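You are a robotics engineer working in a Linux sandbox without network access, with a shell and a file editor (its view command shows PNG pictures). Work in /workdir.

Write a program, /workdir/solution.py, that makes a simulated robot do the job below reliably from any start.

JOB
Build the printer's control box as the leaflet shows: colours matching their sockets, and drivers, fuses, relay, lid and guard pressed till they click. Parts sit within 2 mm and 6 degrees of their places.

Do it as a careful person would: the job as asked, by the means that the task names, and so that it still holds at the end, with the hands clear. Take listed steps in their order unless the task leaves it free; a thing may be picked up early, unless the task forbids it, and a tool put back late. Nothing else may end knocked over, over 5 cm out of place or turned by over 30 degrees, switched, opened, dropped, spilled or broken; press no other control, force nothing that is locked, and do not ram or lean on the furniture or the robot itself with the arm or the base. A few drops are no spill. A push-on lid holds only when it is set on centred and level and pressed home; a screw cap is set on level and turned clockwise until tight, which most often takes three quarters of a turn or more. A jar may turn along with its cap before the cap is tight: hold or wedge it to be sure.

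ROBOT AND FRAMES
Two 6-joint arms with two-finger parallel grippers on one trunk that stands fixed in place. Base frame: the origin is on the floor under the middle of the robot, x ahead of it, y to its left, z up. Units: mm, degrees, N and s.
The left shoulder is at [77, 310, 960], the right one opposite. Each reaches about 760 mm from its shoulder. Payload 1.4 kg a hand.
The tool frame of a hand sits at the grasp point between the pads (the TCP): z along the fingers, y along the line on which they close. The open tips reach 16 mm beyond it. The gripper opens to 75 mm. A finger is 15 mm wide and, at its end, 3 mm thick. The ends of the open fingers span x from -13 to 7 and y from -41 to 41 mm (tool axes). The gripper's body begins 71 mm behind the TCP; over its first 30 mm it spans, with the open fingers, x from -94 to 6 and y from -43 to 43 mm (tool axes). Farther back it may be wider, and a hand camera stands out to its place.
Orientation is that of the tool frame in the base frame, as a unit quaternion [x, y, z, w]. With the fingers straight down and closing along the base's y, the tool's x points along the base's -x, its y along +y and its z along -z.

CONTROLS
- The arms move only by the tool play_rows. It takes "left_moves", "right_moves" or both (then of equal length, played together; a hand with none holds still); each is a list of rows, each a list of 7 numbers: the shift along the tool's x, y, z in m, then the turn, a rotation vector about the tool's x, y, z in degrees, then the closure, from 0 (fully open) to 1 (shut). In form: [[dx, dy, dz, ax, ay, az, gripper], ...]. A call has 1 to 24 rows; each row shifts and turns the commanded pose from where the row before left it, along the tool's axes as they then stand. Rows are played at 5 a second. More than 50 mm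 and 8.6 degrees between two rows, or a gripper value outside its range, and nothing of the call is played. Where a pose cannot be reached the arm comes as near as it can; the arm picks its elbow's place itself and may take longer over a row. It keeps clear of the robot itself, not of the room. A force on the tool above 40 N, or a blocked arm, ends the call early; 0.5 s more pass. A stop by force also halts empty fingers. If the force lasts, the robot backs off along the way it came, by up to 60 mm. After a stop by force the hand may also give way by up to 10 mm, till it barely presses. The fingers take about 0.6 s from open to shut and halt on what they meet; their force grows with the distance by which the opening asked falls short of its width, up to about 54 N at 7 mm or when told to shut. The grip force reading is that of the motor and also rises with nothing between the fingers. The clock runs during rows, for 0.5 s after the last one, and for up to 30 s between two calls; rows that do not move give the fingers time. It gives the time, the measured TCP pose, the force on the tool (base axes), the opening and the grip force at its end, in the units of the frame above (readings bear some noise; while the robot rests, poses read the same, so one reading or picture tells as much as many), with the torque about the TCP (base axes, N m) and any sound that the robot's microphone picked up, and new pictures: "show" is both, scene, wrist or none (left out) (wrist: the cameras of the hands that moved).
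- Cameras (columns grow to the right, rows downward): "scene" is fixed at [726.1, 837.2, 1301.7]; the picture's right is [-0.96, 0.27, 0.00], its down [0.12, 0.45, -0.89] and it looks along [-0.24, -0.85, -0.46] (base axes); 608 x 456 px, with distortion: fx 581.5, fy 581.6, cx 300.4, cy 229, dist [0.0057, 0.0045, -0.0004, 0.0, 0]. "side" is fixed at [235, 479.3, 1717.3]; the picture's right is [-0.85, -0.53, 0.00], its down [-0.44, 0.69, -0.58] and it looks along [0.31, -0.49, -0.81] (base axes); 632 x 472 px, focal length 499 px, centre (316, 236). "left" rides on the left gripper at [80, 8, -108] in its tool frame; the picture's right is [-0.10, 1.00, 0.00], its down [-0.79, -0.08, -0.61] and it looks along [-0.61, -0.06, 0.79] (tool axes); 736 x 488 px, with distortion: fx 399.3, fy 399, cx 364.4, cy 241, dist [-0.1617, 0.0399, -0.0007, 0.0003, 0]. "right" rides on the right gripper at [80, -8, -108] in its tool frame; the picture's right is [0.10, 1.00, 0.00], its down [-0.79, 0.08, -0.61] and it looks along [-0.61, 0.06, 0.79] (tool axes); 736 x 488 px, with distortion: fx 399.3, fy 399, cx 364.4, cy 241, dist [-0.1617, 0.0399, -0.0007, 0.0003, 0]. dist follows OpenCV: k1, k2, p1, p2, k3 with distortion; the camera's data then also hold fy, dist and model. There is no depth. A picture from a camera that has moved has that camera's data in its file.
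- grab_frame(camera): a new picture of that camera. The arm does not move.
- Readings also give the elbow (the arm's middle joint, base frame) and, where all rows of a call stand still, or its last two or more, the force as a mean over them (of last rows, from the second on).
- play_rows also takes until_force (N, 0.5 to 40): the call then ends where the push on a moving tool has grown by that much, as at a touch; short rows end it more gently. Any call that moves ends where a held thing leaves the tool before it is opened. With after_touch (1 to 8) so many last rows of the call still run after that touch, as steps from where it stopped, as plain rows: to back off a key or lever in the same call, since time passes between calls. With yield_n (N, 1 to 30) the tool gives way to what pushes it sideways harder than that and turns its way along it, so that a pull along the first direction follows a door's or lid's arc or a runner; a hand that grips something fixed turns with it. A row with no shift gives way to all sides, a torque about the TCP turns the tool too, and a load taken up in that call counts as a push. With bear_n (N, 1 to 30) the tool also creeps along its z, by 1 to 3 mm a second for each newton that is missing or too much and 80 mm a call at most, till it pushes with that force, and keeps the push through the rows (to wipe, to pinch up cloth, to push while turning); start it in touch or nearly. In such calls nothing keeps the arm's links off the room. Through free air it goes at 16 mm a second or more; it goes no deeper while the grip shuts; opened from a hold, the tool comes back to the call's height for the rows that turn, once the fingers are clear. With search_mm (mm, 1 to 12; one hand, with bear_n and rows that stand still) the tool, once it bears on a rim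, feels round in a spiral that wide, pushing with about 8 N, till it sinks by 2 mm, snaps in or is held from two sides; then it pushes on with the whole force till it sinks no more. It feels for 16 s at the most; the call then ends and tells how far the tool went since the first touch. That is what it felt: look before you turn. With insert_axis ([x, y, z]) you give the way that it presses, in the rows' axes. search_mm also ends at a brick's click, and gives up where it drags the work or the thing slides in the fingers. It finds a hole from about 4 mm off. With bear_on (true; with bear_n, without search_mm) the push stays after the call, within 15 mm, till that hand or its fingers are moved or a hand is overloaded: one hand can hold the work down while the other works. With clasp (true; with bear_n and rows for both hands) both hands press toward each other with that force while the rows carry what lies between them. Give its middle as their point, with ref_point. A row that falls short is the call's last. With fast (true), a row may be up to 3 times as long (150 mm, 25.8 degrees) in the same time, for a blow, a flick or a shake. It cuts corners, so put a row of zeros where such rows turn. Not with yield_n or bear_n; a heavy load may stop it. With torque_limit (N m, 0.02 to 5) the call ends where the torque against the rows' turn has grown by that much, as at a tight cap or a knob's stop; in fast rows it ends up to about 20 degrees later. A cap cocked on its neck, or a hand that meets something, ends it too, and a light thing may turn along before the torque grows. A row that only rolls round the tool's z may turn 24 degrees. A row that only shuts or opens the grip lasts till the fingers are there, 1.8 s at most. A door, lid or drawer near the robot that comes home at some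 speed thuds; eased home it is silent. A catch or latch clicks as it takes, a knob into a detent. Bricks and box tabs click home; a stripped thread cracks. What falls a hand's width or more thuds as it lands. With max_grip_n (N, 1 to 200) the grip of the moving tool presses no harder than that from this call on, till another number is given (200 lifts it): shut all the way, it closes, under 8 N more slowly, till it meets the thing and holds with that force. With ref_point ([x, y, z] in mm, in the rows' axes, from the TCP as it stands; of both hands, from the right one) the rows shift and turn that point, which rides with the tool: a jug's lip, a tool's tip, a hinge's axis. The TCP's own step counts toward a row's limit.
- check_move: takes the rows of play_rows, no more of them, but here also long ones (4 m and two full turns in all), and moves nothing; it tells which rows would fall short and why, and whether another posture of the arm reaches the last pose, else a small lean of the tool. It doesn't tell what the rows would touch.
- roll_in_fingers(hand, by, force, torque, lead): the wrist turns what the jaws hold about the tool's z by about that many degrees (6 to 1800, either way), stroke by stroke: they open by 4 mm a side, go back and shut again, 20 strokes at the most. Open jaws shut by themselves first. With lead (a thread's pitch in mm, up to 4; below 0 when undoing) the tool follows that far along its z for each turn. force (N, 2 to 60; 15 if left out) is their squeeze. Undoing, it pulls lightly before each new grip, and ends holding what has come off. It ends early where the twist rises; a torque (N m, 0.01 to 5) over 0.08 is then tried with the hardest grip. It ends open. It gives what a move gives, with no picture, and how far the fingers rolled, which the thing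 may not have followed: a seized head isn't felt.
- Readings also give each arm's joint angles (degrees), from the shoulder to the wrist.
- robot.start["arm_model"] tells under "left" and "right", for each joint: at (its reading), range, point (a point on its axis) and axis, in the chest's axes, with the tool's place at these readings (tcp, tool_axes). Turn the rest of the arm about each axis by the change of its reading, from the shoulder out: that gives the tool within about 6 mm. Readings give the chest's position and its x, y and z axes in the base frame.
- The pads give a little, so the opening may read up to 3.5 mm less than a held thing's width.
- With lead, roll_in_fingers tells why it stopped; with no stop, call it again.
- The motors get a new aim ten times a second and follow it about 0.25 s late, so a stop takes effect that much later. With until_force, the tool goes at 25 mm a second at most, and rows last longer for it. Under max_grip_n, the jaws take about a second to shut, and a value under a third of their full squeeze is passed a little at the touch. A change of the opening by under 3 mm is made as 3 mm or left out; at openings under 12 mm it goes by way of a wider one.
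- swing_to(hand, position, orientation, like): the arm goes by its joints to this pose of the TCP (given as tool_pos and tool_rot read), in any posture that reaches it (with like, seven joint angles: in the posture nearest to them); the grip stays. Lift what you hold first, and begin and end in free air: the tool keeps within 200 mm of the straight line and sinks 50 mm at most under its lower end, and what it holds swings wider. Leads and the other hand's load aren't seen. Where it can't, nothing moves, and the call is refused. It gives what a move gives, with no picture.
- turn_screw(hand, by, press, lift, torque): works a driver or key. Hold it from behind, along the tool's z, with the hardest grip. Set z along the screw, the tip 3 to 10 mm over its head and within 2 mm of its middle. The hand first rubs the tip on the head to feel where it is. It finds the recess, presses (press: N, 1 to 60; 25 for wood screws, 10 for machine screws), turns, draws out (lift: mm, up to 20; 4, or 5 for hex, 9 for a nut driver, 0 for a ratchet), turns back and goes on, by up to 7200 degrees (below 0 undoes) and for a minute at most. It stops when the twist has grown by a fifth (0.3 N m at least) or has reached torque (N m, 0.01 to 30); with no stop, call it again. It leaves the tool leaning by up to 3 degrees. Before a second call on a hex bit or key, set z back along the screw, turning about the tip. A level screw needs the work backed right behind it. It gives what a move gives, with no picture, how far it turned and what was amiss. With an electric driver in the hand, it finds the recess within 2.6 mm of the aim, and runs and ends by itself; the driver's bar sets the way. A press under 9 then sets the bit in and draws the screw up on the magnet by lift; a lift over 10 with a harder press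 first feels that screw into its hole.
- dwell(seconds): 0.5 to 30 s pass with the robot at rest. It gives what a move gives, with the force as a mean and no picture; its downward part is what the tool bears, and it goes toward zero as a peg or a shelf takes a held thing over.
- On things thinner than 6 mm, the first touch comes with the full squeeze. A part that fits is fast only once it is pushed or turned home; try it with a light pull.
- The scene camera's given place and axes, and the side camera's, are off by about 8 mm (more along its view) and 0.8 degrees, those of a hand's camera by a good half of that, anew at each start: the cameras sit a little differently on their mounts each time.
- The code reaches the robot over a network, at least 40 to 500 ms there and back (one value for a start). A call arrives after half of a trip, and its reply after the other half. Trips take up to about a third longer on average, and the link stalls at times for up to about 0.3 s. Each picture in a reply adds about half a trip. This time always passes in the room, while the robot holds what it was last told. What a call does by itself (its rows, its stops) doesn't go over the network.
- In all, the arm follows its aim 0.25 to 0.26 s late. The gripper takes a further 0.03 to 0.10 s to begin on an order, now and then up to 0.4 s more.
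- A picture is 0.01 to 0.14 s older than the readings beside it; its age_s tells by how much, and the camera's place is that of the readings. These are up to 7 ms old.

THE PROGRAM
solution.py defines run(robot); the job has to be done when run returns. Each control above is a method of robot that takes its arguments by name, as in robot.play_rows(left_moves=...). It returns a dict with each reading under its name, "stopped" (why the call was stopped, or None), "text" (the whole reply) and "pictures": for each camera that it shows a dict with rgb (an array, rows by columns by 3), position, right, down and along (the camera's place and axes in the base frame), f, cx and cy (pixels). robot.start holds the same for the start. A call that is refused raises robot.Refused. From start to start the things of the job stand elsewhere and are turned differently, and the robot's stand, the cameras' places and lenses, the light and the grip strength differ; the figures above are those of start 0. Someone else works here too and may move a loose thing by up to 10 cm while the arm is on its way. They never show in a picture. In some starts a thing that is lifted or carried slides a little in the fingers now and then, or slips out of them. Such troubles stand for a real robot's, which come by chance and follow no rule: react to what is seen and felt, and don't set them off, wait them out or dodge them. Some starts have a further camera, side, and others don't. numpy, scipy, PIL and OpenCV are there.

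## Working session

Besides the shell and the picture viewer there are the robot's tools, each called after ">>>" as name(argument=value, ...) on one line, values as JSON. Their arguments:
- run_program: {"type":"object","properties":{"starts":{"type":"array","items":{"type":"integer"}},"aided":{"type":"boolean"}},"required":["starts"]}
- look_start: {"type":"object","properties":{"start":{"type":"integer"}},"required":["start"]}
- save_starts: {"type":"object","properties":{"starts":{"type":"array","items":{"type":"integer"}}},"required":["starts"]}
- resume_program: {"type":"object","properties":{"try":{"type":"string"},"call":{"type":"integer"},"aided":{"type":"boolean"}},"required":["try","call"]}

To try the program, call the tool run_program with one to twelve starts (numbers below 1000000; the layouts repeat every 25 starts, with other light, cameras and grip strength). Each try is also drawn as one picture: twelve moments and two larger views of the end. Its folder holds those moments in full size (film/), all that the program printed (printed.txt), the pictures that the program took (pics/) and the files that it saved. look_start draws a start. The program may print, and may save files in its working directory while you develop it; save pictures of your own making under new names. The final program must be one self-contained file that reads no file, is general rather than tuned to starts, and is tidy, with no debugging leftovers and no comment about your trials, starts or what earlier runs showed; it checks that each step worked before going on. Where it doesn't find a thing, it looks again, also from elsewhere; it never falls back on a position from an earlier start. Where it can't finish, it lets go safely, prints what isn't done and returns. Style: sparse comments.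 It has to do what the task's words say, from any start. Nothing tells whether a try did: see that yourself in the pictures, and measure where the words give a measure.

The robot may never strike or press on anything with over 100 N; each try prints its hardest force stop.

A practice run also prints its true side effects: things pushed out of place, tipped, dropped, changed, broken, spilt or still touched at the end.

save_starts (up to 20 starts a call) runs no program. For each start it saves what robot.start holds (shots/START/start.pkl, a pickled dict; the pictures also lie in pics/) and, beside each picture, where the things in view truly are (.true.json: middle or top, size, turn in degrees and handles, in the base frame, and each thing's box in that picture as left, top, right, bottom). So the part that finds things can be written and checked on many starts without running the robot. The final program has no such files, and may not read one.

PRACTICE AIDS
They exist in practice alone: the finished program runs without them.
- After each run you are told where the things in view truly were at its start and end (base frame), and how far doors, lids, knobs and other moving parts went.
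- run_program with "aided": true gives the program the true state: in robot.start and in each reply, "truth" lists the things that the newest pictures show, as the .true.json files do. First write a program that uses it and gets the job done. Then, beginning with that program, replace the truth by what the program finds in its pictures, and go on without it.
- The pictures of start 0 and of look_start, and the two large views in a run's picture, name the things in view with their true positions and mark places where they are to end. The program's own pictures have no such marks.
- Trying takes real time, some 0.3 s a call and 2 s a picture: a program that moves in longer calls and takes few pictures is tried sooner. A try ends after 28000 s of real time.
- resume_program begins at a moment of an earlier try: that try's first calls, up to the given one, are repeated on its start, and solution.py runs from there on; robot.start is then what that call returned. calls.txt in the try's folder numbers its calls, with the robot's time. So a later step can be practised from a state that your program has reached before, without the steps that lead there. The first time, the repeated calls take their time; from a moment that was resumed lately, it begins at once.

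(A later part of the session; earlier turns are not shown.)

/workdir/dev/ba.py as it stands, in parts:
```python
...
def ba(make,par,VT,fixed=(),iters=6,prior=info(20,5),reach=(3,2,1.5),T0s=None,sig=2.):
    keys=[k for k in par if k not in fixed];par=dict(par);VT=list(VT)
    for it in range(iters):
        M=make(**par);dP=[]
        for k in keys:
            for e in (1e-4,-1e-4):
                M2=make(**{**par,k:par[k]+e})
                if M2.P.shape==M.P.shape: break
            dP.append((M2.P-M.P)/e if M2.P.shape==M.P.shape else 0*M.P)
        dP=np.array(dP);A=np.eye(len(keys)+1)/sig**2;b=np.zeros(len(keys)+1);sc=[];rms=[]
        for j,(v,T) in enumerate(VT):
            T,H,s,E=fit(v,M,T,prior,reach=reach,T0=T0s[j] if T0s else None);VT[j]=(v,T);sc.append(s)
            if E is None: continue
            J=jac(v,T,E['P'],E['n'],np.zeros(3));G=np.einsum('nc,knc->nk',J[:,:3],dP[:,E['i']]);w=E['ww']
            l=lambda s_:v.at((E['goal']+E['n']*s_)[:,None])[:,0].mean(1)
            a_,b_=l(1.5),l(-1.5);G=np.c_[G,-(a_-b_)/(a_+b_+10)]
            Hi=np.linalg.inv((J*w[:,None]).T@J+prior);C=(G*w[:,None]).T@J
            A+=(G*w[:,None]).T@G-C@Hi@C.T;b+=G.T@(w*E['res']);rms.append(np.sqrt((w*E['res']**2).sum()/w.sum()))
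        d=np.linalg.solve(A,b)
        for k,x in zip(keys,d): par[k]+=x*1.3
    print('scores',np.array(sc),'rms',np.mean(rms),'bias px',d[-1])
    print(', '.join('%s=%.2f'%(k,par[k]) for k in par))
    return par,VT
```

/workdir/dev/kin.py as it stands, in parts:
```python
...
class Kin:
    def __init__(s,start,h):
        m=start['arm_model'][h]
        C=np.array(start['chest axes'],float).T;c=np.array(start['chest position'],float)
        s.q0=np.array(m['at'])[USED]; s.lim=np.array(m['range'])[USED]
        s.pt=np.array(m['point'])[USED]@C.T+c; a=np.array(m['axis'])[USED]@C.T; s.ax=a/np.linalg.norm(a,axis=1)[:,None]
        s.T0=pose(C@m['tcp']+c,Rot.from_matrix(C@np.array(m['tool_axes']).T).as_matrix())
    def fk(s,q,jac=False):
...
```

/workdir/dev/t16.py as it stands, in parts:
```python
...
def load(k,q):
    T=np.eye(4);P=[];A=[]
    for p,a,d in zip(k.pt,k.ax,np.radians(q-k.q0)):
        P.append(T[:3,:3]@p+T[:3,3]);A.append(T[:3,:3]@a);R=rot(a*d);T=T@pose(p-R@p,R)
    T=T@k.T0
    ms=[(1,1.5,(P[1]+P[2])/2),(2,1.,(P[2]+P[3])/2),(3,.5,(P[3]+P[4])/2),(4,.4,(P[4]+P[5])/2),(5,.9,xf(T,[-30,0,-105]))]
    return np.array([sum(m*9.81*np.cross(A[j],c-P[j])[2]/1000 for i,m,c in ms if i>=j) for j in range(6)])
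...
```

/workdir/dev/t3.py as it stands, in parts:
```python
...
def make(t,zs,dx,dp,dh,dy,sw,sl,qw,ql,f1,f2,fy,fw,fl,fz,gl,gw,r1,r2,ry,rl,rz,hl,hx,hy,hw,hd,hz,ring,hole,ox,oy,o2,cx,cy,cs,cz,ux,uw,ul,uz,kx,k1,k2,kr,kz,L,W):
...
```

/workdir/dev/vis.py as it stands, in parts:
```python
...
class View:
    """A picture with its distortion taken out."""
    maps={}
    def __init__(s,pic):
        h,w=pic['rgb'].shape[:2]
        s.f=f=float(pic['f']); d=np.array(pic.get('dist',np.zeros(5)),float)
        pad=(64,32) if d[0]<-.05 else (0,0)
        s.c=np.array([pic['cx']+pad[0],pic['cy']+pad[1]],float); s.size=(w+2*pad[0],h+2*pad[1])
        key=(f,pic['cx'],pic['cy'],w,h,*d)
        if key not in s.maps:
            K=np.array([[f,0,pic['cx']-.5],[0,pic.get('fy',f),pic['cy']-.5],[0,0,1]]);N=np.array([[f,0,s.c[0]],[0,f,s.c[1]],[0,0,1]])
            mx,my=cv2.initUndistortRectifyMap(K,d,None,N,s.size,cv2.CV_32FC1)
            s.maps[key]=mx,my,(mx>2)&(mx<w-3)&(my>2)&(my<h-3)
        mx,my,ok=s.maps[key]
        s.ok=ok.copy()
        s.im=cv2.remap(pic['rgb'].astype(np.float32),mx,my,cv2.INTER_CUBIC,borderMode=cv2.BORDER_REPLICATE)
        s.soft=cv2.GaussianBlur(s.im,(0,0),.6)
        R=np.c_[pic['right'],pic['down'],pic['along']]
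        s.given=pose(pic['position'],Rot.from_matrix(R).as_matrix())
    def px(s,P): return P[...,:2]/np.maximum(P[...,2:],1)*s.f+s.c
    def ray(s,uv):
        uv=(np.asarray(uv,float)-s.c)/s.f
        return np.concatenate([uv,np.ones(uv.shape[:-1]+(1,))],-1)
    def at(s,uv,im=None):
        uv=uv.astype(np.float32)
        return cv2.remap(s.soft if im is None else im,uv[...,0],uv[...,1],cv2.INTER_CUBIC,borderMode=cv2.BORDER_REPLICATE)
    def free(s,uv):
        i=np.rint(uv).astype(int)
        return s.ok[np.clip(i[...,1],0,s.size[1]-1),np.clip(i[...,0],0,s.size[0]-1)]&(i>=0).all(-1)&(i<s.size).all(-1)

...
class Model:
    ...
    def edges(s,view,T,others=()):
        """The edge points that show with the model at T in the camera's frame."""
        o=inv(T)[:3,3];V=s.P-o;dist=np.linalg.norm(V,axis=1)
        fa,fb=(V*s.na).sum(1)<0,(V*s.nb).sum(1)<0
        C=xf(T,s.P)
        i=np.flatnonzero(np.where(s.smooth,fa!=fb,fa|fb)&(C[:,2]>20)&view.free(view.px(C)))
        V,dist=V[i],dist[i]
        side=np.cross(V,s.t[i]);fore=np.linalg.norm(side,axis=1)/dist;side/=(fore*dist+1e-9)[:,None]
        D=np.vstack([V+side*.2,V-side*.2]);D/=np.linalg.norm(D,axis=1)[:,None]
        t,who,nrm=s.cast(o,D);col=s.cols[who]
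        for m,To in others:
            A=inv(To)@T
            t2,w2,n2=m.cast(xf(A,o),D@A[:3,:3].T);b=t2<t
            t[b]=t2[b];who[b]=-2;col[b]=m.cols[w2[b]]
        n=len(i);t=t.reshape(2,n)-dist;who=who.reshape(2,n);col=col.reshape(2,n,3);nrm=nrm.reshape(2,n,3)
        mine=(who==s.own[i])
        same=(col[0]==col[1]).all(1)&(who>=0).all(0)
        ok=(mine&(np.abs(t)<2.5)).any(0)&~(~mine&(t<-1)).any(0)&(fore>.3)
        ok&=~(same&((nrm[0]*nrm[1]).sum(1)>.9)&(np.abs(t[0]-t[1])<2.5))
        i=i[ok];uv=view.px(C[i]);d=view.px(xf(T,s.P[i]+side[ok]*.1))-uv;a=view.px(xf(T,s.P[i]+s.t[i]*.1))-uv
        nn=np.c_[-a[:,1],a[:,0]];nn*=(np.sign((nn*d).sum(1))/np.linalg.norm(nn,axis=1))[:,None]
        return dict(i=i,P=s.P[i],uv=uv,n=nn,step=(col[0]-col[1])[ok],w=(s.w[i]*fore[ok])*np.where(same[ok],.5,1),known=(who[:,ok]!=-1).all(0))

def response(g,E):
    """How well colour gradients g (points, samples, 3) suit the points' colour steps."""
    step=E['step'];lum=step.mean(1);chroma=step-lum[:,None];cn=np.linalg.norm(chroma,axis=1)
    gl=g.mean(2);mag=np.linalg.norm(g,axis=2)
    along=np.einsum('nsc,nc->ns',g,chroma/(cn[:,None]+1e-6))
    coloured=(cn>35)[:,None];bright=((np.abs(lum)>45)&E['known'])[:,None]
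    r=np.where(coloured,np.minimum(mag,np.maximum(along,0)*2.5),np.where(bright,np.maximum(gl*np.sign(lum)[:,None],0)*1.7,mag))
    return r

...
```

```bash
mkdir -p /workdir/src; cd /workdir/src
cat > a_geom.py <<'E'
"""Builds the printer's control box with two soft arms.

The hand cameras fit edge models of the parts. One Kalman filter holds the parts' poses and the
errors of the arms' readings, so each part is lined up with its seat by sight before it is pressed.
Units: mm, degrees, N. Poses are 4 x 4 matrices; twists are (shift, rotation vector in rad).
"""
import itertools

import cv2
import numpy as np
from scipy.spatial import ConvexHull
from scipy.spatial.transform import Rotation


# ---------------------------------------------------------------- geometry

def spin(axis, degrees):
    """Rotation about x, y or z (0, 1, 2); takes arrays of angles too."""
    a = np.radians(degrees)
    i, j = (axis + 1) % 3, (axis + 2) % 3
    R = np.zeros(np.shape(a) + (3, 3))
    R[..., axis, axis] = 1
    R[..., i, i] = R[..., j, j] = np.cos(a)
    R[..., j, i] = np.sin(a)
    R[..., i, j] = -np.sin(a)
    return R


def pose(p=(0, 0, 0), R=np.eye(3)):
    T = np.zeros(np.broadcast_shapes(np.shape(p)[:-1], np.shape(R)[:-2]) + (4, 4))
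    T[..., :3, :3], T[..., :3, 3], T[..., 3, 3] = R, p, 1
    return T


def flat(x, y, z, yaw=0):
    return pose((x, y, z), spin(2, yaw))


def inv(T):
    R = np.swapaxes(T[..., :3, :3], -1, -2)
    return pose(-(R @ T[..., :3, 3:])[..., 0], R)


def xf(T, P):
    return np.asarray(P, float) @ np.swapaxes(T[..., :3, :3], -1, -2) + (
        T[..., None, :3, 3] if np.ndim(P) > 1 else T[..., :3, 3])


def rot(v):
    return Rotation.from_rotvec(v).as_matrix()


def rotvec(R):
    return Rotation.from_matrix(R).as_rotvec()


def twist(v):
    return pose(v[:3], rot(v[3:]))


def untwist(T):
    return np.concatenate([T[..., :3, 3], rotvec(T[..., :3, :3])], -1)


def adjoint(T):
    R = T[:3, :3]
    return np.block([[R, np.cross(T[:3, 3], R.T).T], [0 * R, R]])


def unit(v):
    return v / (np.linalg.norm(v, axis=-1, keepdims=True) + 1e-12)


def wrap(a, period=360):
    return (a + period / 2) % period - period / 2


def heading(T):
    return np.degrees(np.arctan2(T[1, 0] - T[0, 1], T[0, 0] + T[1, 1]))


def angle(T):
    return np.degrees(np.arccos(np.clip((np.trace(T[:3, :3]) - 1) / 2, -1, 1)))


def spread(mm, degrees):
    return np.diag(np.r_[np.ones(3) * mm, np.ones(3) * np.radians(degrees)] ** 2)


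def between(A, B, share):
    share = np.asarray(share, float)[..., None]
    turn = rotvec(A[:3, :3].T @ B[:3, :3])
    return pose(A[:3, 3] + share * (B[:3, 3] - A[:3, 3]), A[:3, :3] @ rot(share * turn))


DOWN = np.diag([-1., 1, -1])
UP = np.array([0., 0, 1])


def aim(yaw, tilt):
    """Tool axes with the fingers down, leaning forward (away from the camera) by tilt."""
    return spin(2, yaw) @ spin(1, -np.asarray(tilt, float)) @ DOWN


class Kinematics:
    """Closed-form model: a vertical joint, three pitch joints, then yaw and roll."""

    def __init__(self, start, hand):
        model, used = start['arm_model'][hand], [0, 1, 3, 4, 5, 6]
        chest = pose(start['chest position'], np.array(start['chest axes'], float).T)
        P = xf(chest, np.array(model['point'])[used])
        A = unit(np.array(model['axis'])[used] @ chest[:3, :3].T)
        T = chest @ pose(model['tcp'], Rotation.from_matrix(np.array(model['tool_axes']).T).as_matrix())
        self.q0, self.limits = np.array(model['at'], float)[used], np.array(model['range'], float)[used]
        self.base = P[0]
        centre = P[5] + A[5] * ((P[4] - P[5]) @ A[5])
        self.wrist = xf(inv(T), centre)
        azimuth, pitch = self.split(T)[:2]
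        plane = (np.vstack([P, centre]) - self.base) @ spin(2, azimuth)
        c = plane[:, 0] + 1j * plane[:, 2]
        self.shoulder, self.links = c[1], (abs(c[2] - c[1]), abs(c[3] - c[2]))
        self.stub = (c[6] - c[3]) * np.exp(1j * np.radians(pitch))
        M = spin(2, azimuth) @ spin(1, pitch)
        self.signs = np.sign([A[0, 2], *(A[1:4] @ M[:, 1]), A[4] @ M[:, 0], -A[5] @ T[:3, 2]])
        self.zero = self.q0 - self.signs * self.angles(T)

    def split(self, T):
        w = xf(T, self.wrist) - self.base
        azimuth = np.degrees(np.arctan2(w[..., 1], w[..., 0]))
        R = spin(2, -azimuth) @ T[..., :3, :3] @ DOWN
        pitch, yaw, roll = np.degrees([np.arctan2(R[..., 0, 2], R[..., 2, 2]),
                                       np.arcsin(np.clip(-R[..., 1, 2], -1, 1)),
                                       np.arctan2(R[..., 1, 0], R[..., 1, 1])])
        return azimuth, pitch, yaw, roll, np.hypot(w[..., 0], w[..., 1]) + 1j * w[..., 2]

    def angles(self, T):
        azimuth, pitch, yaw, roll, w = self.split(T)
        c = w - self.stub * np.exp(-1j * np.radians(pitch)) - self.shoulder
        (a, b), d = self.links, np.abs(c)
        with np.errstate(invalid='ignore'):
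            upper = -np.degrees(np.angle(c) + np.arccos((a * a + d * d - b * b) / (2 * a * d)))
            fore = -np.degrees(np.angle(c) - np.arccos((b * b + d * d - a * a) / (2 * b * d)))
        return np.stack([azimuth, upper, fore - upper, pitch - fore, yaw, roll], -1)

    def joints(self, T):
        """Joint angles for tool poses; NaN beyond the reach."""
        return self.zero + self.signs * self.angles(T)

    def chain(self, q):
        a = (q - self.zero) * self.signs
        pitch = np.cumsum(a[..., 1:4], -1)
        return a, pitch[..., 2], np.exp(-1j * np.radians(pitch)) * [*self.links, self.stub]

    def tool(self, q):
        a, pitch, links = self.chain(q)
        w = self.shoulder + links.sum(-1)
        Z = spin(2, a[..., 0])
        R = Z @ spin(1, pitch) @ spin(0, a[..., 4]) @ spin(2, a[..., 5]) @ DOWN
        return pose(self.base + Z[..., 0] * w.real[..., None] + UP * w.imag[..., None] - R @ self.wrist, R)

    def jacobian(self, q):
        """Twist of the tool, in its own axes, for a degree of each joint."""
        return untwist(inv(self.tool(q)) @ self.tool(q + .01 * np.eye(6))).T * 100

    def slack(self, q):
        """Degrees left to the nearest joint end or to a stretched elbow."""
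        room = np.minimum(q - self.limits[:, 0] - [0, 0, 15, 0, 20, 0], self.limits[:, 1] - q).min(-1)
        return np.nan_to_num(room, nan=-99)
E
cat > b_vision.py <<'E'
# ---------------------------------------------------------------- edge models and pictures

GREY = (115, 115, 110)


class View:
    """A picture with its distortion taken out."""
    maps = {}

    def __init__(self, picture):
        h, w = picture['rgb'].shape[:2]
        dist = np.array(picture.get('dist', np.zeros(5)), float)
        pad = np.array((64, 32) if dist[0] < -.05 else (0, 0))
        self.f = f = float(picture['f'])
        self.c = pad + [picture['cx'], picture['cy']]
        self.size = (int(w + 2 * pad[0]), int(h + 2 * pad[1]))
        key = (f, *self.c, *self.size, *dist)
        if key not in self.maps:
            K = np.array([[f, 0, picture['cx'] - .5], [0, picture.get('fy', f), picture['cy'] - .5], [0, 0, 1]])
            N = np.array([[f, 0, self.c[0]], [0, f, self.c[1]], [0, 0, 1]])
            x, y = cv2.initUndistortRectifyMap(K, dist, None, N, self.size, cv2.CV_32FC1)
            self.maps[key] = x, y, (x > 2) & (x < w - 3) & (y > 2) & (y < h - 3)
        x, y, self.valid = self.maps[key]
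        self.image = cv2.remap(picture['rgb'].astype(np.float32), x, y, cv2.INTER_CUBIC,
                               borderMode=cv2.BORDER_REPLICATE)
        self.soft = cv2.GaussianBlur(self.image, (0, 0), .6)
        axes = np.c_[picture['right'], picture['down'], picture['along']]
        self.given = pose(picture['position'], Rotation.from_matrix(axes).as_matrix())
        self.slopes = {}

    def pixel(self, P):
        return P[..., :2] / np.maximum(P[..., 2:], 1) * self.f + self.c

    def ray(self, uv):
        uv = (np.asarray(uv, float) - self.c) / self.f
        return unit(np.concatenate([uv, np.ones(uv.shape[:-1] + (1,))], -1))

    def colours(self, uv):
        grid = np.float32(uv if uv.ndim == 3 else uv[:, None])
        found = cv2.remap(self.soft, grid[..., 0], grid[..., 1], cv2.INTER_CUBIC, borderMode=cv2.BORDER_REPLICATE)
        return found.reshape(uv.shape[:-1] + (3,))

    def shows(self, P):
        i = np.rint(np.clip(self.pixel(P), -1, self.size)).astype(int)
        inside = (P[..., 2] > 20) & (i >= 0).all(-1) & (i < self.size).all(-1)
        return inside & self.valid[i[..., 1] % self.size[1], i[..., 0] % self.size[0]]

    def slope(self, blur):
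        if blur not in self.slopes:
            image = cv2.GaussianBlur(self.image, (0, 0), .9 * blur)
            gain = self.valid[..., None] * np.float32(blur / 2)
            self.slopes[blur] = [cv2.Sobel(image, -1, *order, ksize=1) * gain for order in ((1, 0), (0, 1))]
        return self.slopes[blur]


def rect(x, y, a, b, r=0):
    corners = np.array([[1, 1], [-1, 1], [-1, -1], [1, -1]]) * [a / 2 - r, b / 2 - r] + [x, y]
    if not r:
        return corners
    t = np.radians(np.add.outer(90 * np.arange(4), [0, 45, 90])).ravel()
    return np.repeat(corners, 3, 0) + r * np.c_[np.cos(t), np.sin(t)]


def disc(x, y, r, n=12):
    t = np.arange(n) * 2 * np.pi / n
    return np.c_[np.cos(t), np.sin(t)] * r * 2 / (1 + np.cos(np.pi / n)) + [x, y]


def prism(outline, z0, z1, colour, weight=1):
    return np.vstack([np.c_[outline, np.full(len(outline), z)] for z in (z0, z1)]), colour, weight


def mark(outline, z, colour, layer=1, weight=1):
    return prism(outline, z - .01, z + .004 * layer, colour, weight)


class Model:
    """Convex solids (corners, colour, weight of the edges) with points along their edges."""

    def __init__(self, solids, step=1.5, outline_only=False):
        self.solids, self.planes, points = solids, [], []
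        for k, (corners, colour, weight) in enumerate(solids):
            hull = ConvexHull(corners)
            self.planes.append(hull.equations[np.unique(hull.equations.round(6), axis=0, return_index=True)[1]])
            thin = np.ptp(corners, axis=0).min() < .1
            for i, near in enumerate(hull.neighbors if weight else ()):
                for side, j in enumerate(near):
                    m, n = hull.equations[[i, j], :3]
                    if j < i or m @ n > .9999 or thin and max(m[2], n[2]) < .9:
                        continue
                    a, b = corners[np.delete(hull.simplices[i], side)]
                    length = np.linalg.norm(b - a)
                    count = max(1, round(length / step))
                    rounded = outline_only or m @ n > .5
                    points += [np.r_[a + (b - a) * (t + .5) / count, (b - a) / length, m, n, k, rounded,
                                     weight * min(1, length / count / step)] for t in range(count) if length > .5]
        points = np.reshape(points, (-1, 15))
        self.P, self.tangent, self.face_a, self.face_b = np.split(points[:, :12], 4, 1)
        self.owner, self.rounded, self.weight = points[:, 12].astype(int), points[:, 13] > 0, points[:, 14]
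        self.colours = np.array([s[1] for s in solids] + [GREY], float)
        self.middles = np.array([s[0].mean(0) for s in solids])
        self.radii = np.array([np.linalg.norm(s[0] - s[0].mean(0), axis=1).max() for s in solids])
        corners = np.vstack([s[0] for s in solids])
        self.corners = corners[ConvexHull(corners).vertices]
        self.centre, self.half = (corners.min(0) + corners.max(0)) / 2, np.ptp(corners, axis=0) / 2

    def cast(self, T, rays):
        """First hits of the camera's rays with the model at T: range, solid and face normal."""
        eye, rays = inv(T)[:3, 3], rays @ T[:3, :3]
        far, who, normal = np.full(len(rays), 1e9), np.full(len(rays), -1), np.zeros(rays.shape)
        m = self.middles - eye
        near = (rays @ m.T) ** 2 > (m * m).sum(1) - self.radii ** 2
        for k in np.flatnonzero(near.any(0)):
            i, planes = np.flatnonzero(near[:, k]), self.planes[k]
            rate = rays[i] @ planes[:, :3].T + 1e-12
            t = -(planes[:, :3] @ eye + planes[:, 3]) / rate
            entry = np.where(rate < 0, t, -1e9)
            first = entry.max(1)
            hit = (first < np.where(rate > 0, t, 1e9).min(1)) & (first < far[i]) & (first > 0)
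            far[i[hit]], who[i[hit]], normal[i[hit]] = first[hit], k, planes[entry.argmax(1)[hit], :3]
        return far, who, normal

    def hits(self, T, rays, others):
        """As cast, with the colours; other things count as solid -2."""
        far, who, normal = self.cast(T, rays)
        colour = self.colours[who]
        for model, place in others:
            far2, who2, _ = model.cast(place, rays)
            front = far2 < far
            far[front], who[front], colour[front] = far2[front], -2, model.colours[who2[front]]
        return far, who, normal, colour

    def edges(self, view, T, others=()):
        """The edge points that show with the model at T in the camera's frame."""
        sight = self.P - inv(T)[:3, 3]
        a, b = (sight * self.face_a).sum(1) < 0, (sight * self.face_b).sum(1) < 0
        C = xf(T, self.P)
        i = np.flatnonzero(np.where(self.rounded, a != b, a | b) & view.shows(C))
        C, along = C[i], self.tangent[i] @ T[:3, :3].T
        side = np.cross(unit(C), along)
        length = np.linalg.norm(side, axis=1)
        side = unit(side) * .2
        hit = self.hits(T, unit(np.vstack([C + side, C - side])), others)
        far, who, normal, colour = (np.stack(np.split(x, 2)) for x in hit)
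        far -= np.linalg.norm(C, axis=1)
        mine = who == self.owner[i]
        same = (colour[0] == colour[1]).all(1) & (who >= 0).all(0)
        ok = (mine & (np.abs(far) < 2.5)).any(0) & ~(~mine & (far < -1)).any(0) & (length > .3)
        ok &= ~(same & ((normal[0] * normal[1]).sum(1) > .9) & (np.abs(far[0] - far[1]) < 2.5))
        found = dict(i=i, P=self.P[i], n=unit(side[:, :2]), step=colour[0] - colour[1], known=(who != -1).all(0),
                     w=self.weight[i] * length * np.where(same, .5, 1))
        return {k: v[ok] for k, v in found.items()}

    def surface(self, view, T, others=(), n=26):
        """A grid over the model's patch of the picture: seen colours, the model's colours and solids."""
        uv = view.pixel(xf(T, self.corners))
        low, high = np.maximum(uv.min(0) - 3, 0), np.minimum(uv.max(0) + 3, view.size)
        uv = np.stack(np.meshgrid(*np.linspace(low, high, n).T), -1).reshape(-1, 2)
        rays = view.ray(uv)
        _, who, _, colour = self.hits(T, rays, others)
        return view.colours(uv), colour, np.where(view.shows(rays * 100), who, -2)


def chroma(colour):
    return colour - colour.mean(-1, keepdims=True)


def likeness(seen, colour):
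    """From 0 to 1, how far seen colours have the hue of a strong colour, in shade or in glare."""
    c = chroma(seen)
    same_hue = np.clip(((unit(c) * unit(chroma(np.asarray(colour, float)))).sum(-1) - .85) / .08, 0, 1)
    return same_hue * np.clip(np.linalg.norm(c, axis=-1) / (seen.max(-1) + 15) / .15 - 1, 0, 1)


def response(slope, edges):
    """How well colour slopes (points, samples, 3) suit the colour steps of the edge points."""
    step = edges['step']
    light, hue = step.mean(1), chroma(step)
    size = np.sqrt((slope * slope).sum(2))
    coloured = np.minimum(size, np.maximum(np.einsum('nsc,nc->ns', slope, unit(hue)), 0) * 2.5)
    shaded = np.maximum(slope.sum(2) * np.sign(light)[:, None], 0) * .57
    return np.where((np.linalg.norm(hue, axis=1) > 35)[:, None], coloured,
                    np.where(((np.abs(light) > 45) & edges['known'])[:, None], shaded, size))


def find_edges(view, edges, uv, reach):
    """Where each edge truly lies, within reach pixels across it, and how clear it is."""
    s = np.arange(-reach - 1.5, reach + 1.6, .5)
    profile = view.colours(uv[:, None] + edges['n'][:, None] * s[:, None])
    r = response(profile[:, 2:] - profile[:, :-2], edges)
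    s, m = s[2:-2], r[:, 1:-1]
    merit = ((m >= r[:, :-2]) & (m > r[:, 2:])) * m / (m + 15) * np.exp(-(s / reach) ** 2)
    k, j = np.arange(len(uv)), merit.argmax(1)
    a, b, c = r[k, j], r[k, j + 1], r[k, j + 2]
    shift = s[j] + np.clip(.25 * (a - c) / np.minimum(a - 2 * b + c, -1e-6), -.25, .25)
    light = profile.mean(2)
    before, after = light[k, j], light[k, j + 4]
    shift += .25 * (after - before) / (after + before + 10)  # blur in linear light widens what is bright
    return uv + edges['n'] * shift[:, None], (merit[k, j] > 0) * b * b / (b * b + 64)


class Fit:
    """A model's pose in the camera's frame, refined from a guess; prior is the information about centre."""

    def __init__(self, view, model, guess, centre, prior, others=(), reaches=(4, 2.5, 1.5)):
        self.T, self.H, self.score, self.seen, self.edges = guess, np.zeros((6, 6)), 0., 0., None
        for k, reach in enumerate(reaches):
            if k in (0, len(reaches) - 1) or reach > 3:
                e = model.edges(view, self.T, others)
            if len(e['i']) < 15:
                return
            goal, clear = find_edges(view, e, view.pixel(xf(self.T, e['P'])), reach)
            for width in (.6, .4, .3, .3):
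                C = xf(self.T, e['P'])
                miss = ((goal - view.pixel(C)) * e['n']).sum(1)
                w = e['w'] * clear / (1 + (miss / (reach * width)) ** 2) ** 2
                g = (np.c_[e['n'], -(e['n'] * C[:, :2]).sum(1) / C[:, 2]] * (view.f / C[:, 2:])) @ self.T[:3, :3]
                J = np.c_[g, np.cross(e['P'], g)]
                H = 2 * (J * w[:, None]).T @ J
                pull = 2 * J.T @ (w * miss) - prior @ untwist(inv(centre) @ self.T)
                self.T = self.T @ twist(np.linalg.solve(H + prior, pull))
        good = clear * np.exp(-.5 * (miss / .6) ** 2)
        self.H, self.seen, self.score = H, e['w'].sum(), good @ e['w'] / e['w'].sum()
        self.edges = dict(e, good=good, miss=miss, J=J, used=w)
        offset = untwist(inv(centre) @ self.T)
        self.surprise = offset @ prior @ offset


def sweep(view, model, T, span, others=(), blur=1):
    """The best sideways shift of the model within span pixels: score and pose."""
    e = model.edges(view, T, others)
    if len(e['i']) < 15:
        return 0., T
    pick = np.linspace(0, len(e['i']) - 1, min(160, len(e['i']))).astype(int)
    e = {k: v[pick] for k, v in e.items()}
    steps = np.arange(-(span // blur), span // blur + 1) * blur
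    shifts = np.stack(np.meshgrid(steps, steps), -1).reshape(-1, 2).astype(int)
    uv = np.rint(view.pixel(xf(T, e['P']))).astype(int)
    x, y = (np.clip(uv[:, k, None] + shifts[:, k], 0, view.size[k] - 1) for k in (0, 1))
    gx, gy = (g.reshape(-1, 3).take(y * view.size[0] + x, 0) for g in view.slope(blur))
    nx, ny = np.float32(e['n']).T[:, :, None, None]
    across = gy * nx - gx * ny
    r = np.maximum(response(gx * nx + gy * ny, e) - np.sqrt((across * across).sum(2)), 0)
    scores = e['w'] @ (r / (r + 6)) / e['w'].sum()
    middle = xf(T, e['P'].mean(0))
    moved = view.ray(view.pixel(middle) + shifts[scores.argmax()])
    return scores.max(), pose(R=rot(np.cross(unit(middle), moved))) @ T
E
cat > /tmp/k.py <<'E'
import sys,pickle,time;sys.path.insert(0,'/workdir/dev')
exec(open('/workdir/src/a_geom.py').read());exec(open('/workdir/src/b_vision.py').read())
np.set_printoptions(precision=3,suppress=True,linewidth=170)
for run,s in(('004_start6',6),('005_start0',0)):
  L=pickle.load(open(f'/workdir/runs/{run}/log.pkl','rb'));st=pickle.load(open(f'/workdir/shots/{s}/start.pkl','rb'))
  for h in('left','right'):
    k=Kinematics(st,h);T=np.array([pose(o[h+'_tool_pos'],Rotation.from_quat(o[h+'_tool_rot']).as_matrix()) for o in L]);q=np.array([o[h+'_joint angles'] for o in L])[:,[0,1,3,4,5,6]]
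    d=k.joints(T)-q;print(h,d.mean(0),d.std(0),np.abs(k.tool(k.joints(T))-T).max(),k.wrist,k.signs,k.zero,k.links,k.stub,k.shoulder)
t=time.time();[k.jacobian(q[0]) for i in range(100)];print((time.time()-t)*10,'ms')
E
python /tmp/k.py
```

```text
left [ 0.004 -0.018  0.054 -0.041  0.     0.017] [0.041 0.059 0.078 0.07  0.056 0.053] 2.2737367544323206e-13 [ -44.067    0.014 -166.303] [-1.  1.  1.  1.  1.  1.] [-0.01  90.002 13.758 76.241 89.996  0.005] (np.float64(264.0071170817529), np.float64(252.29708942871474)) (-0.007437641943986939-73.95519906357632j) (19.971978682596156+40.89999999999998j)
right [ 0.006  0.007  0.011 -0.003 -0.002 -0.005] [0.045 0.063 0.079 0.07  0.058 0.05 ] 2.2737367544323206e-13 [ -43.985   -0.057 -166.314] [ 1.  1.  1.  1. -1. -1.] [ 0.019 89.991 13.777 76.232 90.003  0.006] (np.float64(264.0000935419191), np.float64(252.26458801779552)) (-0.03394825176552094-74.01123169365967j) (19.945922501560432+40.89999999999998j)
left [-0.005 -0.002  0.02  -0.013 -0.009  0.003] [0.04  0.062 0.091 0.08  0.051 0.058] 3.410605131648481e-13 [ -44.008   -0.021 -166.319] [-1.  1.  1.  1.  1.  1.] [-0.007 90.004 13.751 76.246 90.001 -0.009] (np.float64(264.0435481369433), np.float64(252.29129906592024)) (-0.042402853944123575-73.99832863349927j) (20.014046050016702+40.89999999999998j)
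right [ 0.03   0.022  0.003 -0.008  0.003  0.008] [0.037 0.068 0.096 0.079 0.047 0.047] 3.410605131648481e-13 [ -44.081    0.03  -166.33 ] [ 1.  1.  1.  1. -1. -1.] [ 0.009 90.008 13.747 76.255 90.005  0.009] (np.float64(264.0341244898241), np.float64(252.21237855082543)) (0.0702561241496471-73.95368742244928j) (20.002474389060318+40.89999999999998j)
0.1520371437072754 ms
```

```bash
cd /workdir/src
cat > c_parts.py <<'E'
# ---------------------------------------------------------------- the parts, z up from their lowest point

GREEN, RED, YELLOW, BLUE = (20, 85, 35), (190, 40, 40), (215, 185, 50), (30, 75, 185)
ORANGE, RUST, GOLD, STEEL = (225, 100, 30), (120, 45, 10), (200, 170, 100), (170, 165, 160)
WHITE, SHADE, BLACK, DARK = (185, 180, 170), (70, 68, 62), (25, 25, 25), (5, 5, 5)
PEGS = ((-49.6, -35.7), (49.6, -35.7), (-49.6, 35.7), (49.6, 4))
PINS = tuple(itertools.product((-16, 16), repeat=2))
DRIVER_SOCKETS = ((-36, 21), (-12, 21), (12, 21), (36, 21))
FUSE_SOCKETS = {'red fuse': (-38, -20), 'yellow fuse': (-20, -20)}
RELAY_SOCKET = (32, -20)
SOCKET_TOP = 9.1


def board_model():
    def strip(x, y, length, colour):
        return [prism(rect(x, y, 4.65, length), 1.6, SOCKET_TOP, colour),
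                mark(rect(x, y, 1.55, length - 3), SOCKET_TOP, DARK)]

    solids = [prism(rect(0, 0, 109.8, 81.8, 2), 0, 1.6, GREEN), prism(rect(2, -9, 20, 13), 1.6, 21.6, DARK),
              prism(rect(2, -28, 12, 12), 1.6, 2.9, BLACK), prism(rect(50.8, -20, 6.7, 12), 1.6, 6.4, STEEL)]
    solids += [prism(disc(-50, y, 2.9), 1.6, 8.6, STEEL, .3) for y in (6, -4)]
    for x, y in PEGS:
        solids += [mark(disc(x, y, 3.95), 1.6, GOLD), mark(disc(x, y, 2.3), 1.6, DARK, 2)]
    for x, y in DRIVER_SOCKETS:
        solids += strip(x - 6.35, y, 22, RED) + strip(x + 6.35, y, 22, BLACK)
    for (x, y), colour in zip(FUSE_SOCKETS.values(), (RED, YELLOW)):
        solids += strip(x, y, 18.5, colour)
    for dx in (-5, 5):
        solids += strip(RELAY_SOCKET[0] + dx, RELAY_SOCKET[1], 16.5, BLUE)
    return Model(solids, 2)


def case_model():
    solids = [prism(rect(0, 0, 124, 96), 0, 3, BLUE)]
    for s in (1, -1):
        solids += [prism(rect(0, s * 46.5, 124, 3), 3, 22, BLUE), prism(rect(s * 60.5, 0, 3, 90), 3, 22, BLUE)]
    for x, y in PEGS:
        solids += [prism(disc(x, y, 3.8), 3, 11, BLUE), prism(disc(x, y, 1.8, 8), 11, 16.4, BLUE)]
    return Model(solids, 2)


def driver_model():
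    solids = [prism(rect(0, 0, 15.2, 20.3), 8.5, 10.2, WHITE), mark(rect(-6.7, 0, 1.8, 19), 10.2, RED),
              prism(rect(0, 0, 12, 13), 10.2, 11.9, BLUE)]
    for x, colour in ((-6.35, RED), (6.35, BLACK)):
        solids += [prism(rect(x, 0, 2.5, 20.3), 6, 8.5, colour), prism(rect(x, 0, .1, 18.4), 0, 6, GREY, 0)]
    return Model(solids + [prism(rect(x, 0, 1.2, 13), 11.9, 22, BLUE) for x in (-5.4, -1.8, 1.8, 5.4)], 1.2)


def fuse_model(colour):
    return Model([prism(rect(0, 0, 6.3, 19), 17.3, 20, colour), prism(rect(0, 0, 4.4, 18.6), 6.8, 17.3, colour),
                  prism(rect(0, 0, .6, 14), 0, 6.8, BLACK, 0)], 1.2)


def relay_model():
    blades = [prism(rect(x, y, .6, 4), 0, 6, STEEL, .5) for x in (-5, 5) for y in (-4, 4)]
    return Model([prism(rect(0, 0, 15.2, 19), 6, 22, BLUE)] + blades, 1.2)


def lid_model():
    return Model([prism(rect(0, 0, 124, 96, 2), 6, 30, ORANGE), prism(rect(0, 0, 52, 52, 6), 30, 40, ORANGE),
                  prism(rect(0, 0, 117, 89), 0, 6, ORANGE, 0), mark(disc(0, 0, 18, 24), 40, RUST)]
                 + [prism(disc(x, y, 1.4, 8), 40, 55, STEEL) for x, y in PINS], 2)


def fan_model():
    return Model([prism(rect(0, 0, 40, 40, 2.6), 0, 10, BLACK), mark(disc(0, 0, 18.8, 24), 10, DARK, 1, .5),
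                  mark(disc(0, 0, 7.7, 24), 10, (130, 130, 130), 2)]
                 + [mark(disc(x, y, 1.85, 10), 10, DARK) for x, y in PINS], 1.6)


def guard_model():
    rings = ((18.2, SHADE), (11.8, WHITE), (10.2, SHADE), (5, WHITE))
    return Model([prism(rect(0, 0, 40, 40, 2.5), 0, 8.8, WHITE), mark(rect(0, 0, 38, 1.8), 8.8, WHITE, 5),
                  mark(rect(0, 0, 1.8, 38), 8.8, WHITE, 6)]
                 + [mark(disc(0, 0, r, 24), 8.8, colour, k + 1) for k, (r, colour) in enumerate(rings)]
                 + [mark(disc(x, y, 1.9, 10), 8.8, SHADE) for x, y in PINS], 1.6)


E
cat > /workdir/dev/core.py <<'E'
import glob,pickle,sys,time,json
for _f in sorted(glob.glob('/workdir/src/[a-z]_*.py')): exec(compile(open(_f).read(),_f,'exec'))
np.set_printoptions(precision=2,suppress=True,linewidth=170)
exec(open('/workdir/dev/show.py').read())
E
cat > /workdir/dev/show.py <<'E'
def draw(view,items,scale=3,box=None,margin=15,others=(),gamma=.8,dots=True):
    im=(255*(view.image[...,::-1].clip(0,255)/255)**gamma).astype(np.uint8)
    U=[view.pixel(xf(T,m.edges(view,T,[o for o in items if o[1] is not T]+list(others))['P'])) for m,T in items]
    if box is None:
        uv=np.vstack(U+[np.zeros((0,2))])
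        if not len(uv): uv=np.array([[0,0],view.size])
        box=np.r_[np.maximum(uv.min(0)-margin,0),uv.max(0)+margin]
    box=np.array(box).astype(int)
    im=cv2.resize(im[box[1]:box[3],box[0]:box[2]],None,fx=scale,fy=scale,interpolation=cv2.INTER_CUBIC)
    for uv,c in zip(U,[(0,255,255),(255,0,255),(255,255,0),(255,255,255)]*5):
        for p in ((uv-box[:2]+.5)*scale-.5 if dots else ()): cv2.circle(im,tuple(np.rint(p*16).astype(int)),10 if scale>1.5 else 6,c,-1,cv2.LINE_AA,4)
    return np.ascontiguousarray(im[::-1,::-1])
def sheet(ims,cols,fn,scale=1,label=True):
    ims=[cv2.resize(im,None,fx=scale,fy=scale,interpolation=cv2.INTER_CUBIC if scale>1 else cv2.INTER_AREA) if scale!=1 else im.copy() for im in ims]
    H=max(i.shape[0] for i in ims);W=max(i.shape[1] for i in ims)
    out=np.zeros((H*((len(ims)+cols-1)//cols),W*cols,3),np.uint8)
    for i,im in enumerate(ims):
        if label: cv2.putText(im,str(i if label is True else label[i]),(4,18),0,.6,(0,255,255),2)
        out[i//cols*H:i//cols*H+im.shape[0],i%cols*W:i%cols*W+im.shape[1]]=im
    cv2.imwrite(fn,out)
def info(mm,deg): return np.linalg.inv(spread(mm,deg))
def locate(view,model,T,prior,span=20,others=(),scales=(1,),turns=(0,),blur=1):
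    best=[]
    for k in scales:
        for a in turns:
            T1=T@pose(model.centre,spin(2,a))@pose(-model.centre);T1[:3,3]+=xf(T,model.centre)*(k-1)
            best.append(sweep(view,model,T1,span,others,blur))
    best.sort(key=lambda b:-b[0])
    return max((Fit(view,model,T1,T1,prior,others,(5*blur,4,3,2,1.5)) for s,T1 in best[:3]),key=lambda r:r.score)
def ba(make,par,VT,fixed=(),iters=6,prior=None,reach=(3,2,1.5),T0s=None,sig=2.,others=None):
    prior=info(20,5) if prior is None else prior
    keys=[k for k in par if k not in fixed];par=dict(par);VT=list(VT)
    from scipy.spatial import cKDTree
    for it in range(iters):
        M=make(**par);dP=[]
        for k in keys:
            M2=make(**{**par,k:par[k]+1e-3});d,j=cKDTree(M2.P).query(M.P);dP.append((M2.P[j]-M.P)/1e-3*(d<.01)[:,None])
        dP=np.array(dP);A=np.eye(len(keys))/sig**2;b=np.zeros(len(keys));sc=[];rms=[]
        for j,(v,T) in enumerate(VT):
            F=Fit(v,M,T,T0s[j] if T0s else T,prior,others[j] if others else (),reach);VT[j]=(v,F.T);sc.append(F.score);E=F.edges
            if E is None or F.score<.25: continue
            J=E['J'];G=np.einsum('nc,knc->nk',J[:,:3],dP[:,E['i']]);w=E['used']*2
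            Hi=np.linalg.inv((J*w[:,None]).T@J+prior);C=(G*w[:,None]).T@J
            A+=(G*w[:,None]).T@G-C@Hi@C.T;b+=G.T@(w*E['miss']);rms.append(np.sqrt((w*E['miss']**2).sum()/w.sum()))
        for k,x in zip(keys,np.linalg.solve(A,b)): par[k]+=x*1.2
    print('scores',np.array(sc),'rms',np.mean(rms))
    print(', '.join('%s=%.2f'%(k,par[k]) for k in par))
    return par,VT
def reading(o,h): return pose(o[h+'_tool_pos'],Rotation.from_quat(o[h+'_tool_rot']).as_matrix())
E
cd /workdir; cat > dev/t17.py <<'E'
exec(open('/workdir/dev/core.py').read())
def fingers(x0,x1,t0,z1,t1,x2,t2,bk,ui,w=75):
    S=[]
    for s in(1,-1):
        sec=lambda z,xa,xb,ta,tb:[(xa,ui,z),(xa,ta,z),(xb,ui,z),(xb,tb,z)]
        a=sec(16,x0,x1,t0,t0);b=sec(z1,x2,x1-bk*(16-z1),t1,t0);c=sec(-20,x2,x1-bk*36,t1+(t2-t1)*(z1+20)/(z1+45),t0);d=sec(-45,x2,x1-bk*36,t2,t0)
        for P,wt in((a+b,1),(b+c+d,1)): S.append(((np.array(P)+[0,w/2,0])*[1,s,1],BLACK,wt))
    M=Model(S,1.5,True);M.weight=M.weight*(M.P[:,2]>-40)*((M.P[:,2]>-18)|(M.P[:,0]>0))
    return M
par=dict(x0=5.5,x1=-6,t0=2.5,z1=-5,t1=6,x2=5.5,t2=22,bk=1.17,ui=0)
M=fingers(**par);VT=[];T0s=[]
for s in list(range(27))+[50]:
    st=pickle.load(open(f'shots/{s}/start.pkl','rb'))
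    for h in('left','right'):
        v=View(st['pictures'][h]);T=inv(v.given)@reading(st,h)
        best=max((Fit(v,M,sweep(v,M,pose([0,0,d])@T,20)[1],T,info(4,.5),(),(6,4,3,2,1.5)) for d in(-5,-2.5,0,2.5,5)),key=lambda f:f.score)
        VT.append((v,best.T));T0s.append(T)
par,VT=ba(fingers,par,VT,('ui',),iters=10,prior=info(4,.5),T0s=T0s,reach=(5,3,2,1.5),sig=.5)
D=np.array([untwist(inv(T0)@T) for (v,T),T0 in zip(VT,T0s)])*[1,1,1,57,57,57]
for k in(0,1): print(D[k::2].mean(0),np.median(D[k::2],0),D[k::2].std(0))
M=fingers(**par)
sheet([draw(v,[(M,T)],1.5) for v,T in VT[:6]],2,'v/a.png')
E
python dev/t17.py
```

```text
scores [0.72 0.65 0.36 0.64 0.65 0.68 0.71 0.67 0.66 0.72 0.65 0.3  0.69 0.65 0.73 0.64 0.61 0.67 0.7  0.63 0.64 0.64 0.66 0.62 0.68 0.35 0.64 0.68 0.31 0.66 0.68 0.71 0.64
 0.64 0.65 0.65 0.65 0.68 0.61 0.63 0.37 0.65 0.7  0.69 0.69 0.61 0.75 0.67 0.63 0.66 0.68 0.65 0.64 0.6  0.67 0.7 ] rms 0.19539191894515975
x0=2.09, x1=-7.75, t0=2.82, z1=-10.22, t1=7.89, x2=1.58, t2=22.39, bk=1.06, ui=0.00
[ 2.32  0.31  0.56 -0.01 -0.07  0.03] [ 1.93 -0.2   0.6  -0.06 -0.04  0.08] [3.55 3.3  4.85 0.34 0.25 0.23]
[ 2.3  -1.51 -1.77  0.08 -0.15 -0.02] [ 2.69 -1.56 -3.02  0.01 -0.16  0.  ] [4.22 2.96 4.29 0.25 0.25 0.23]
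```

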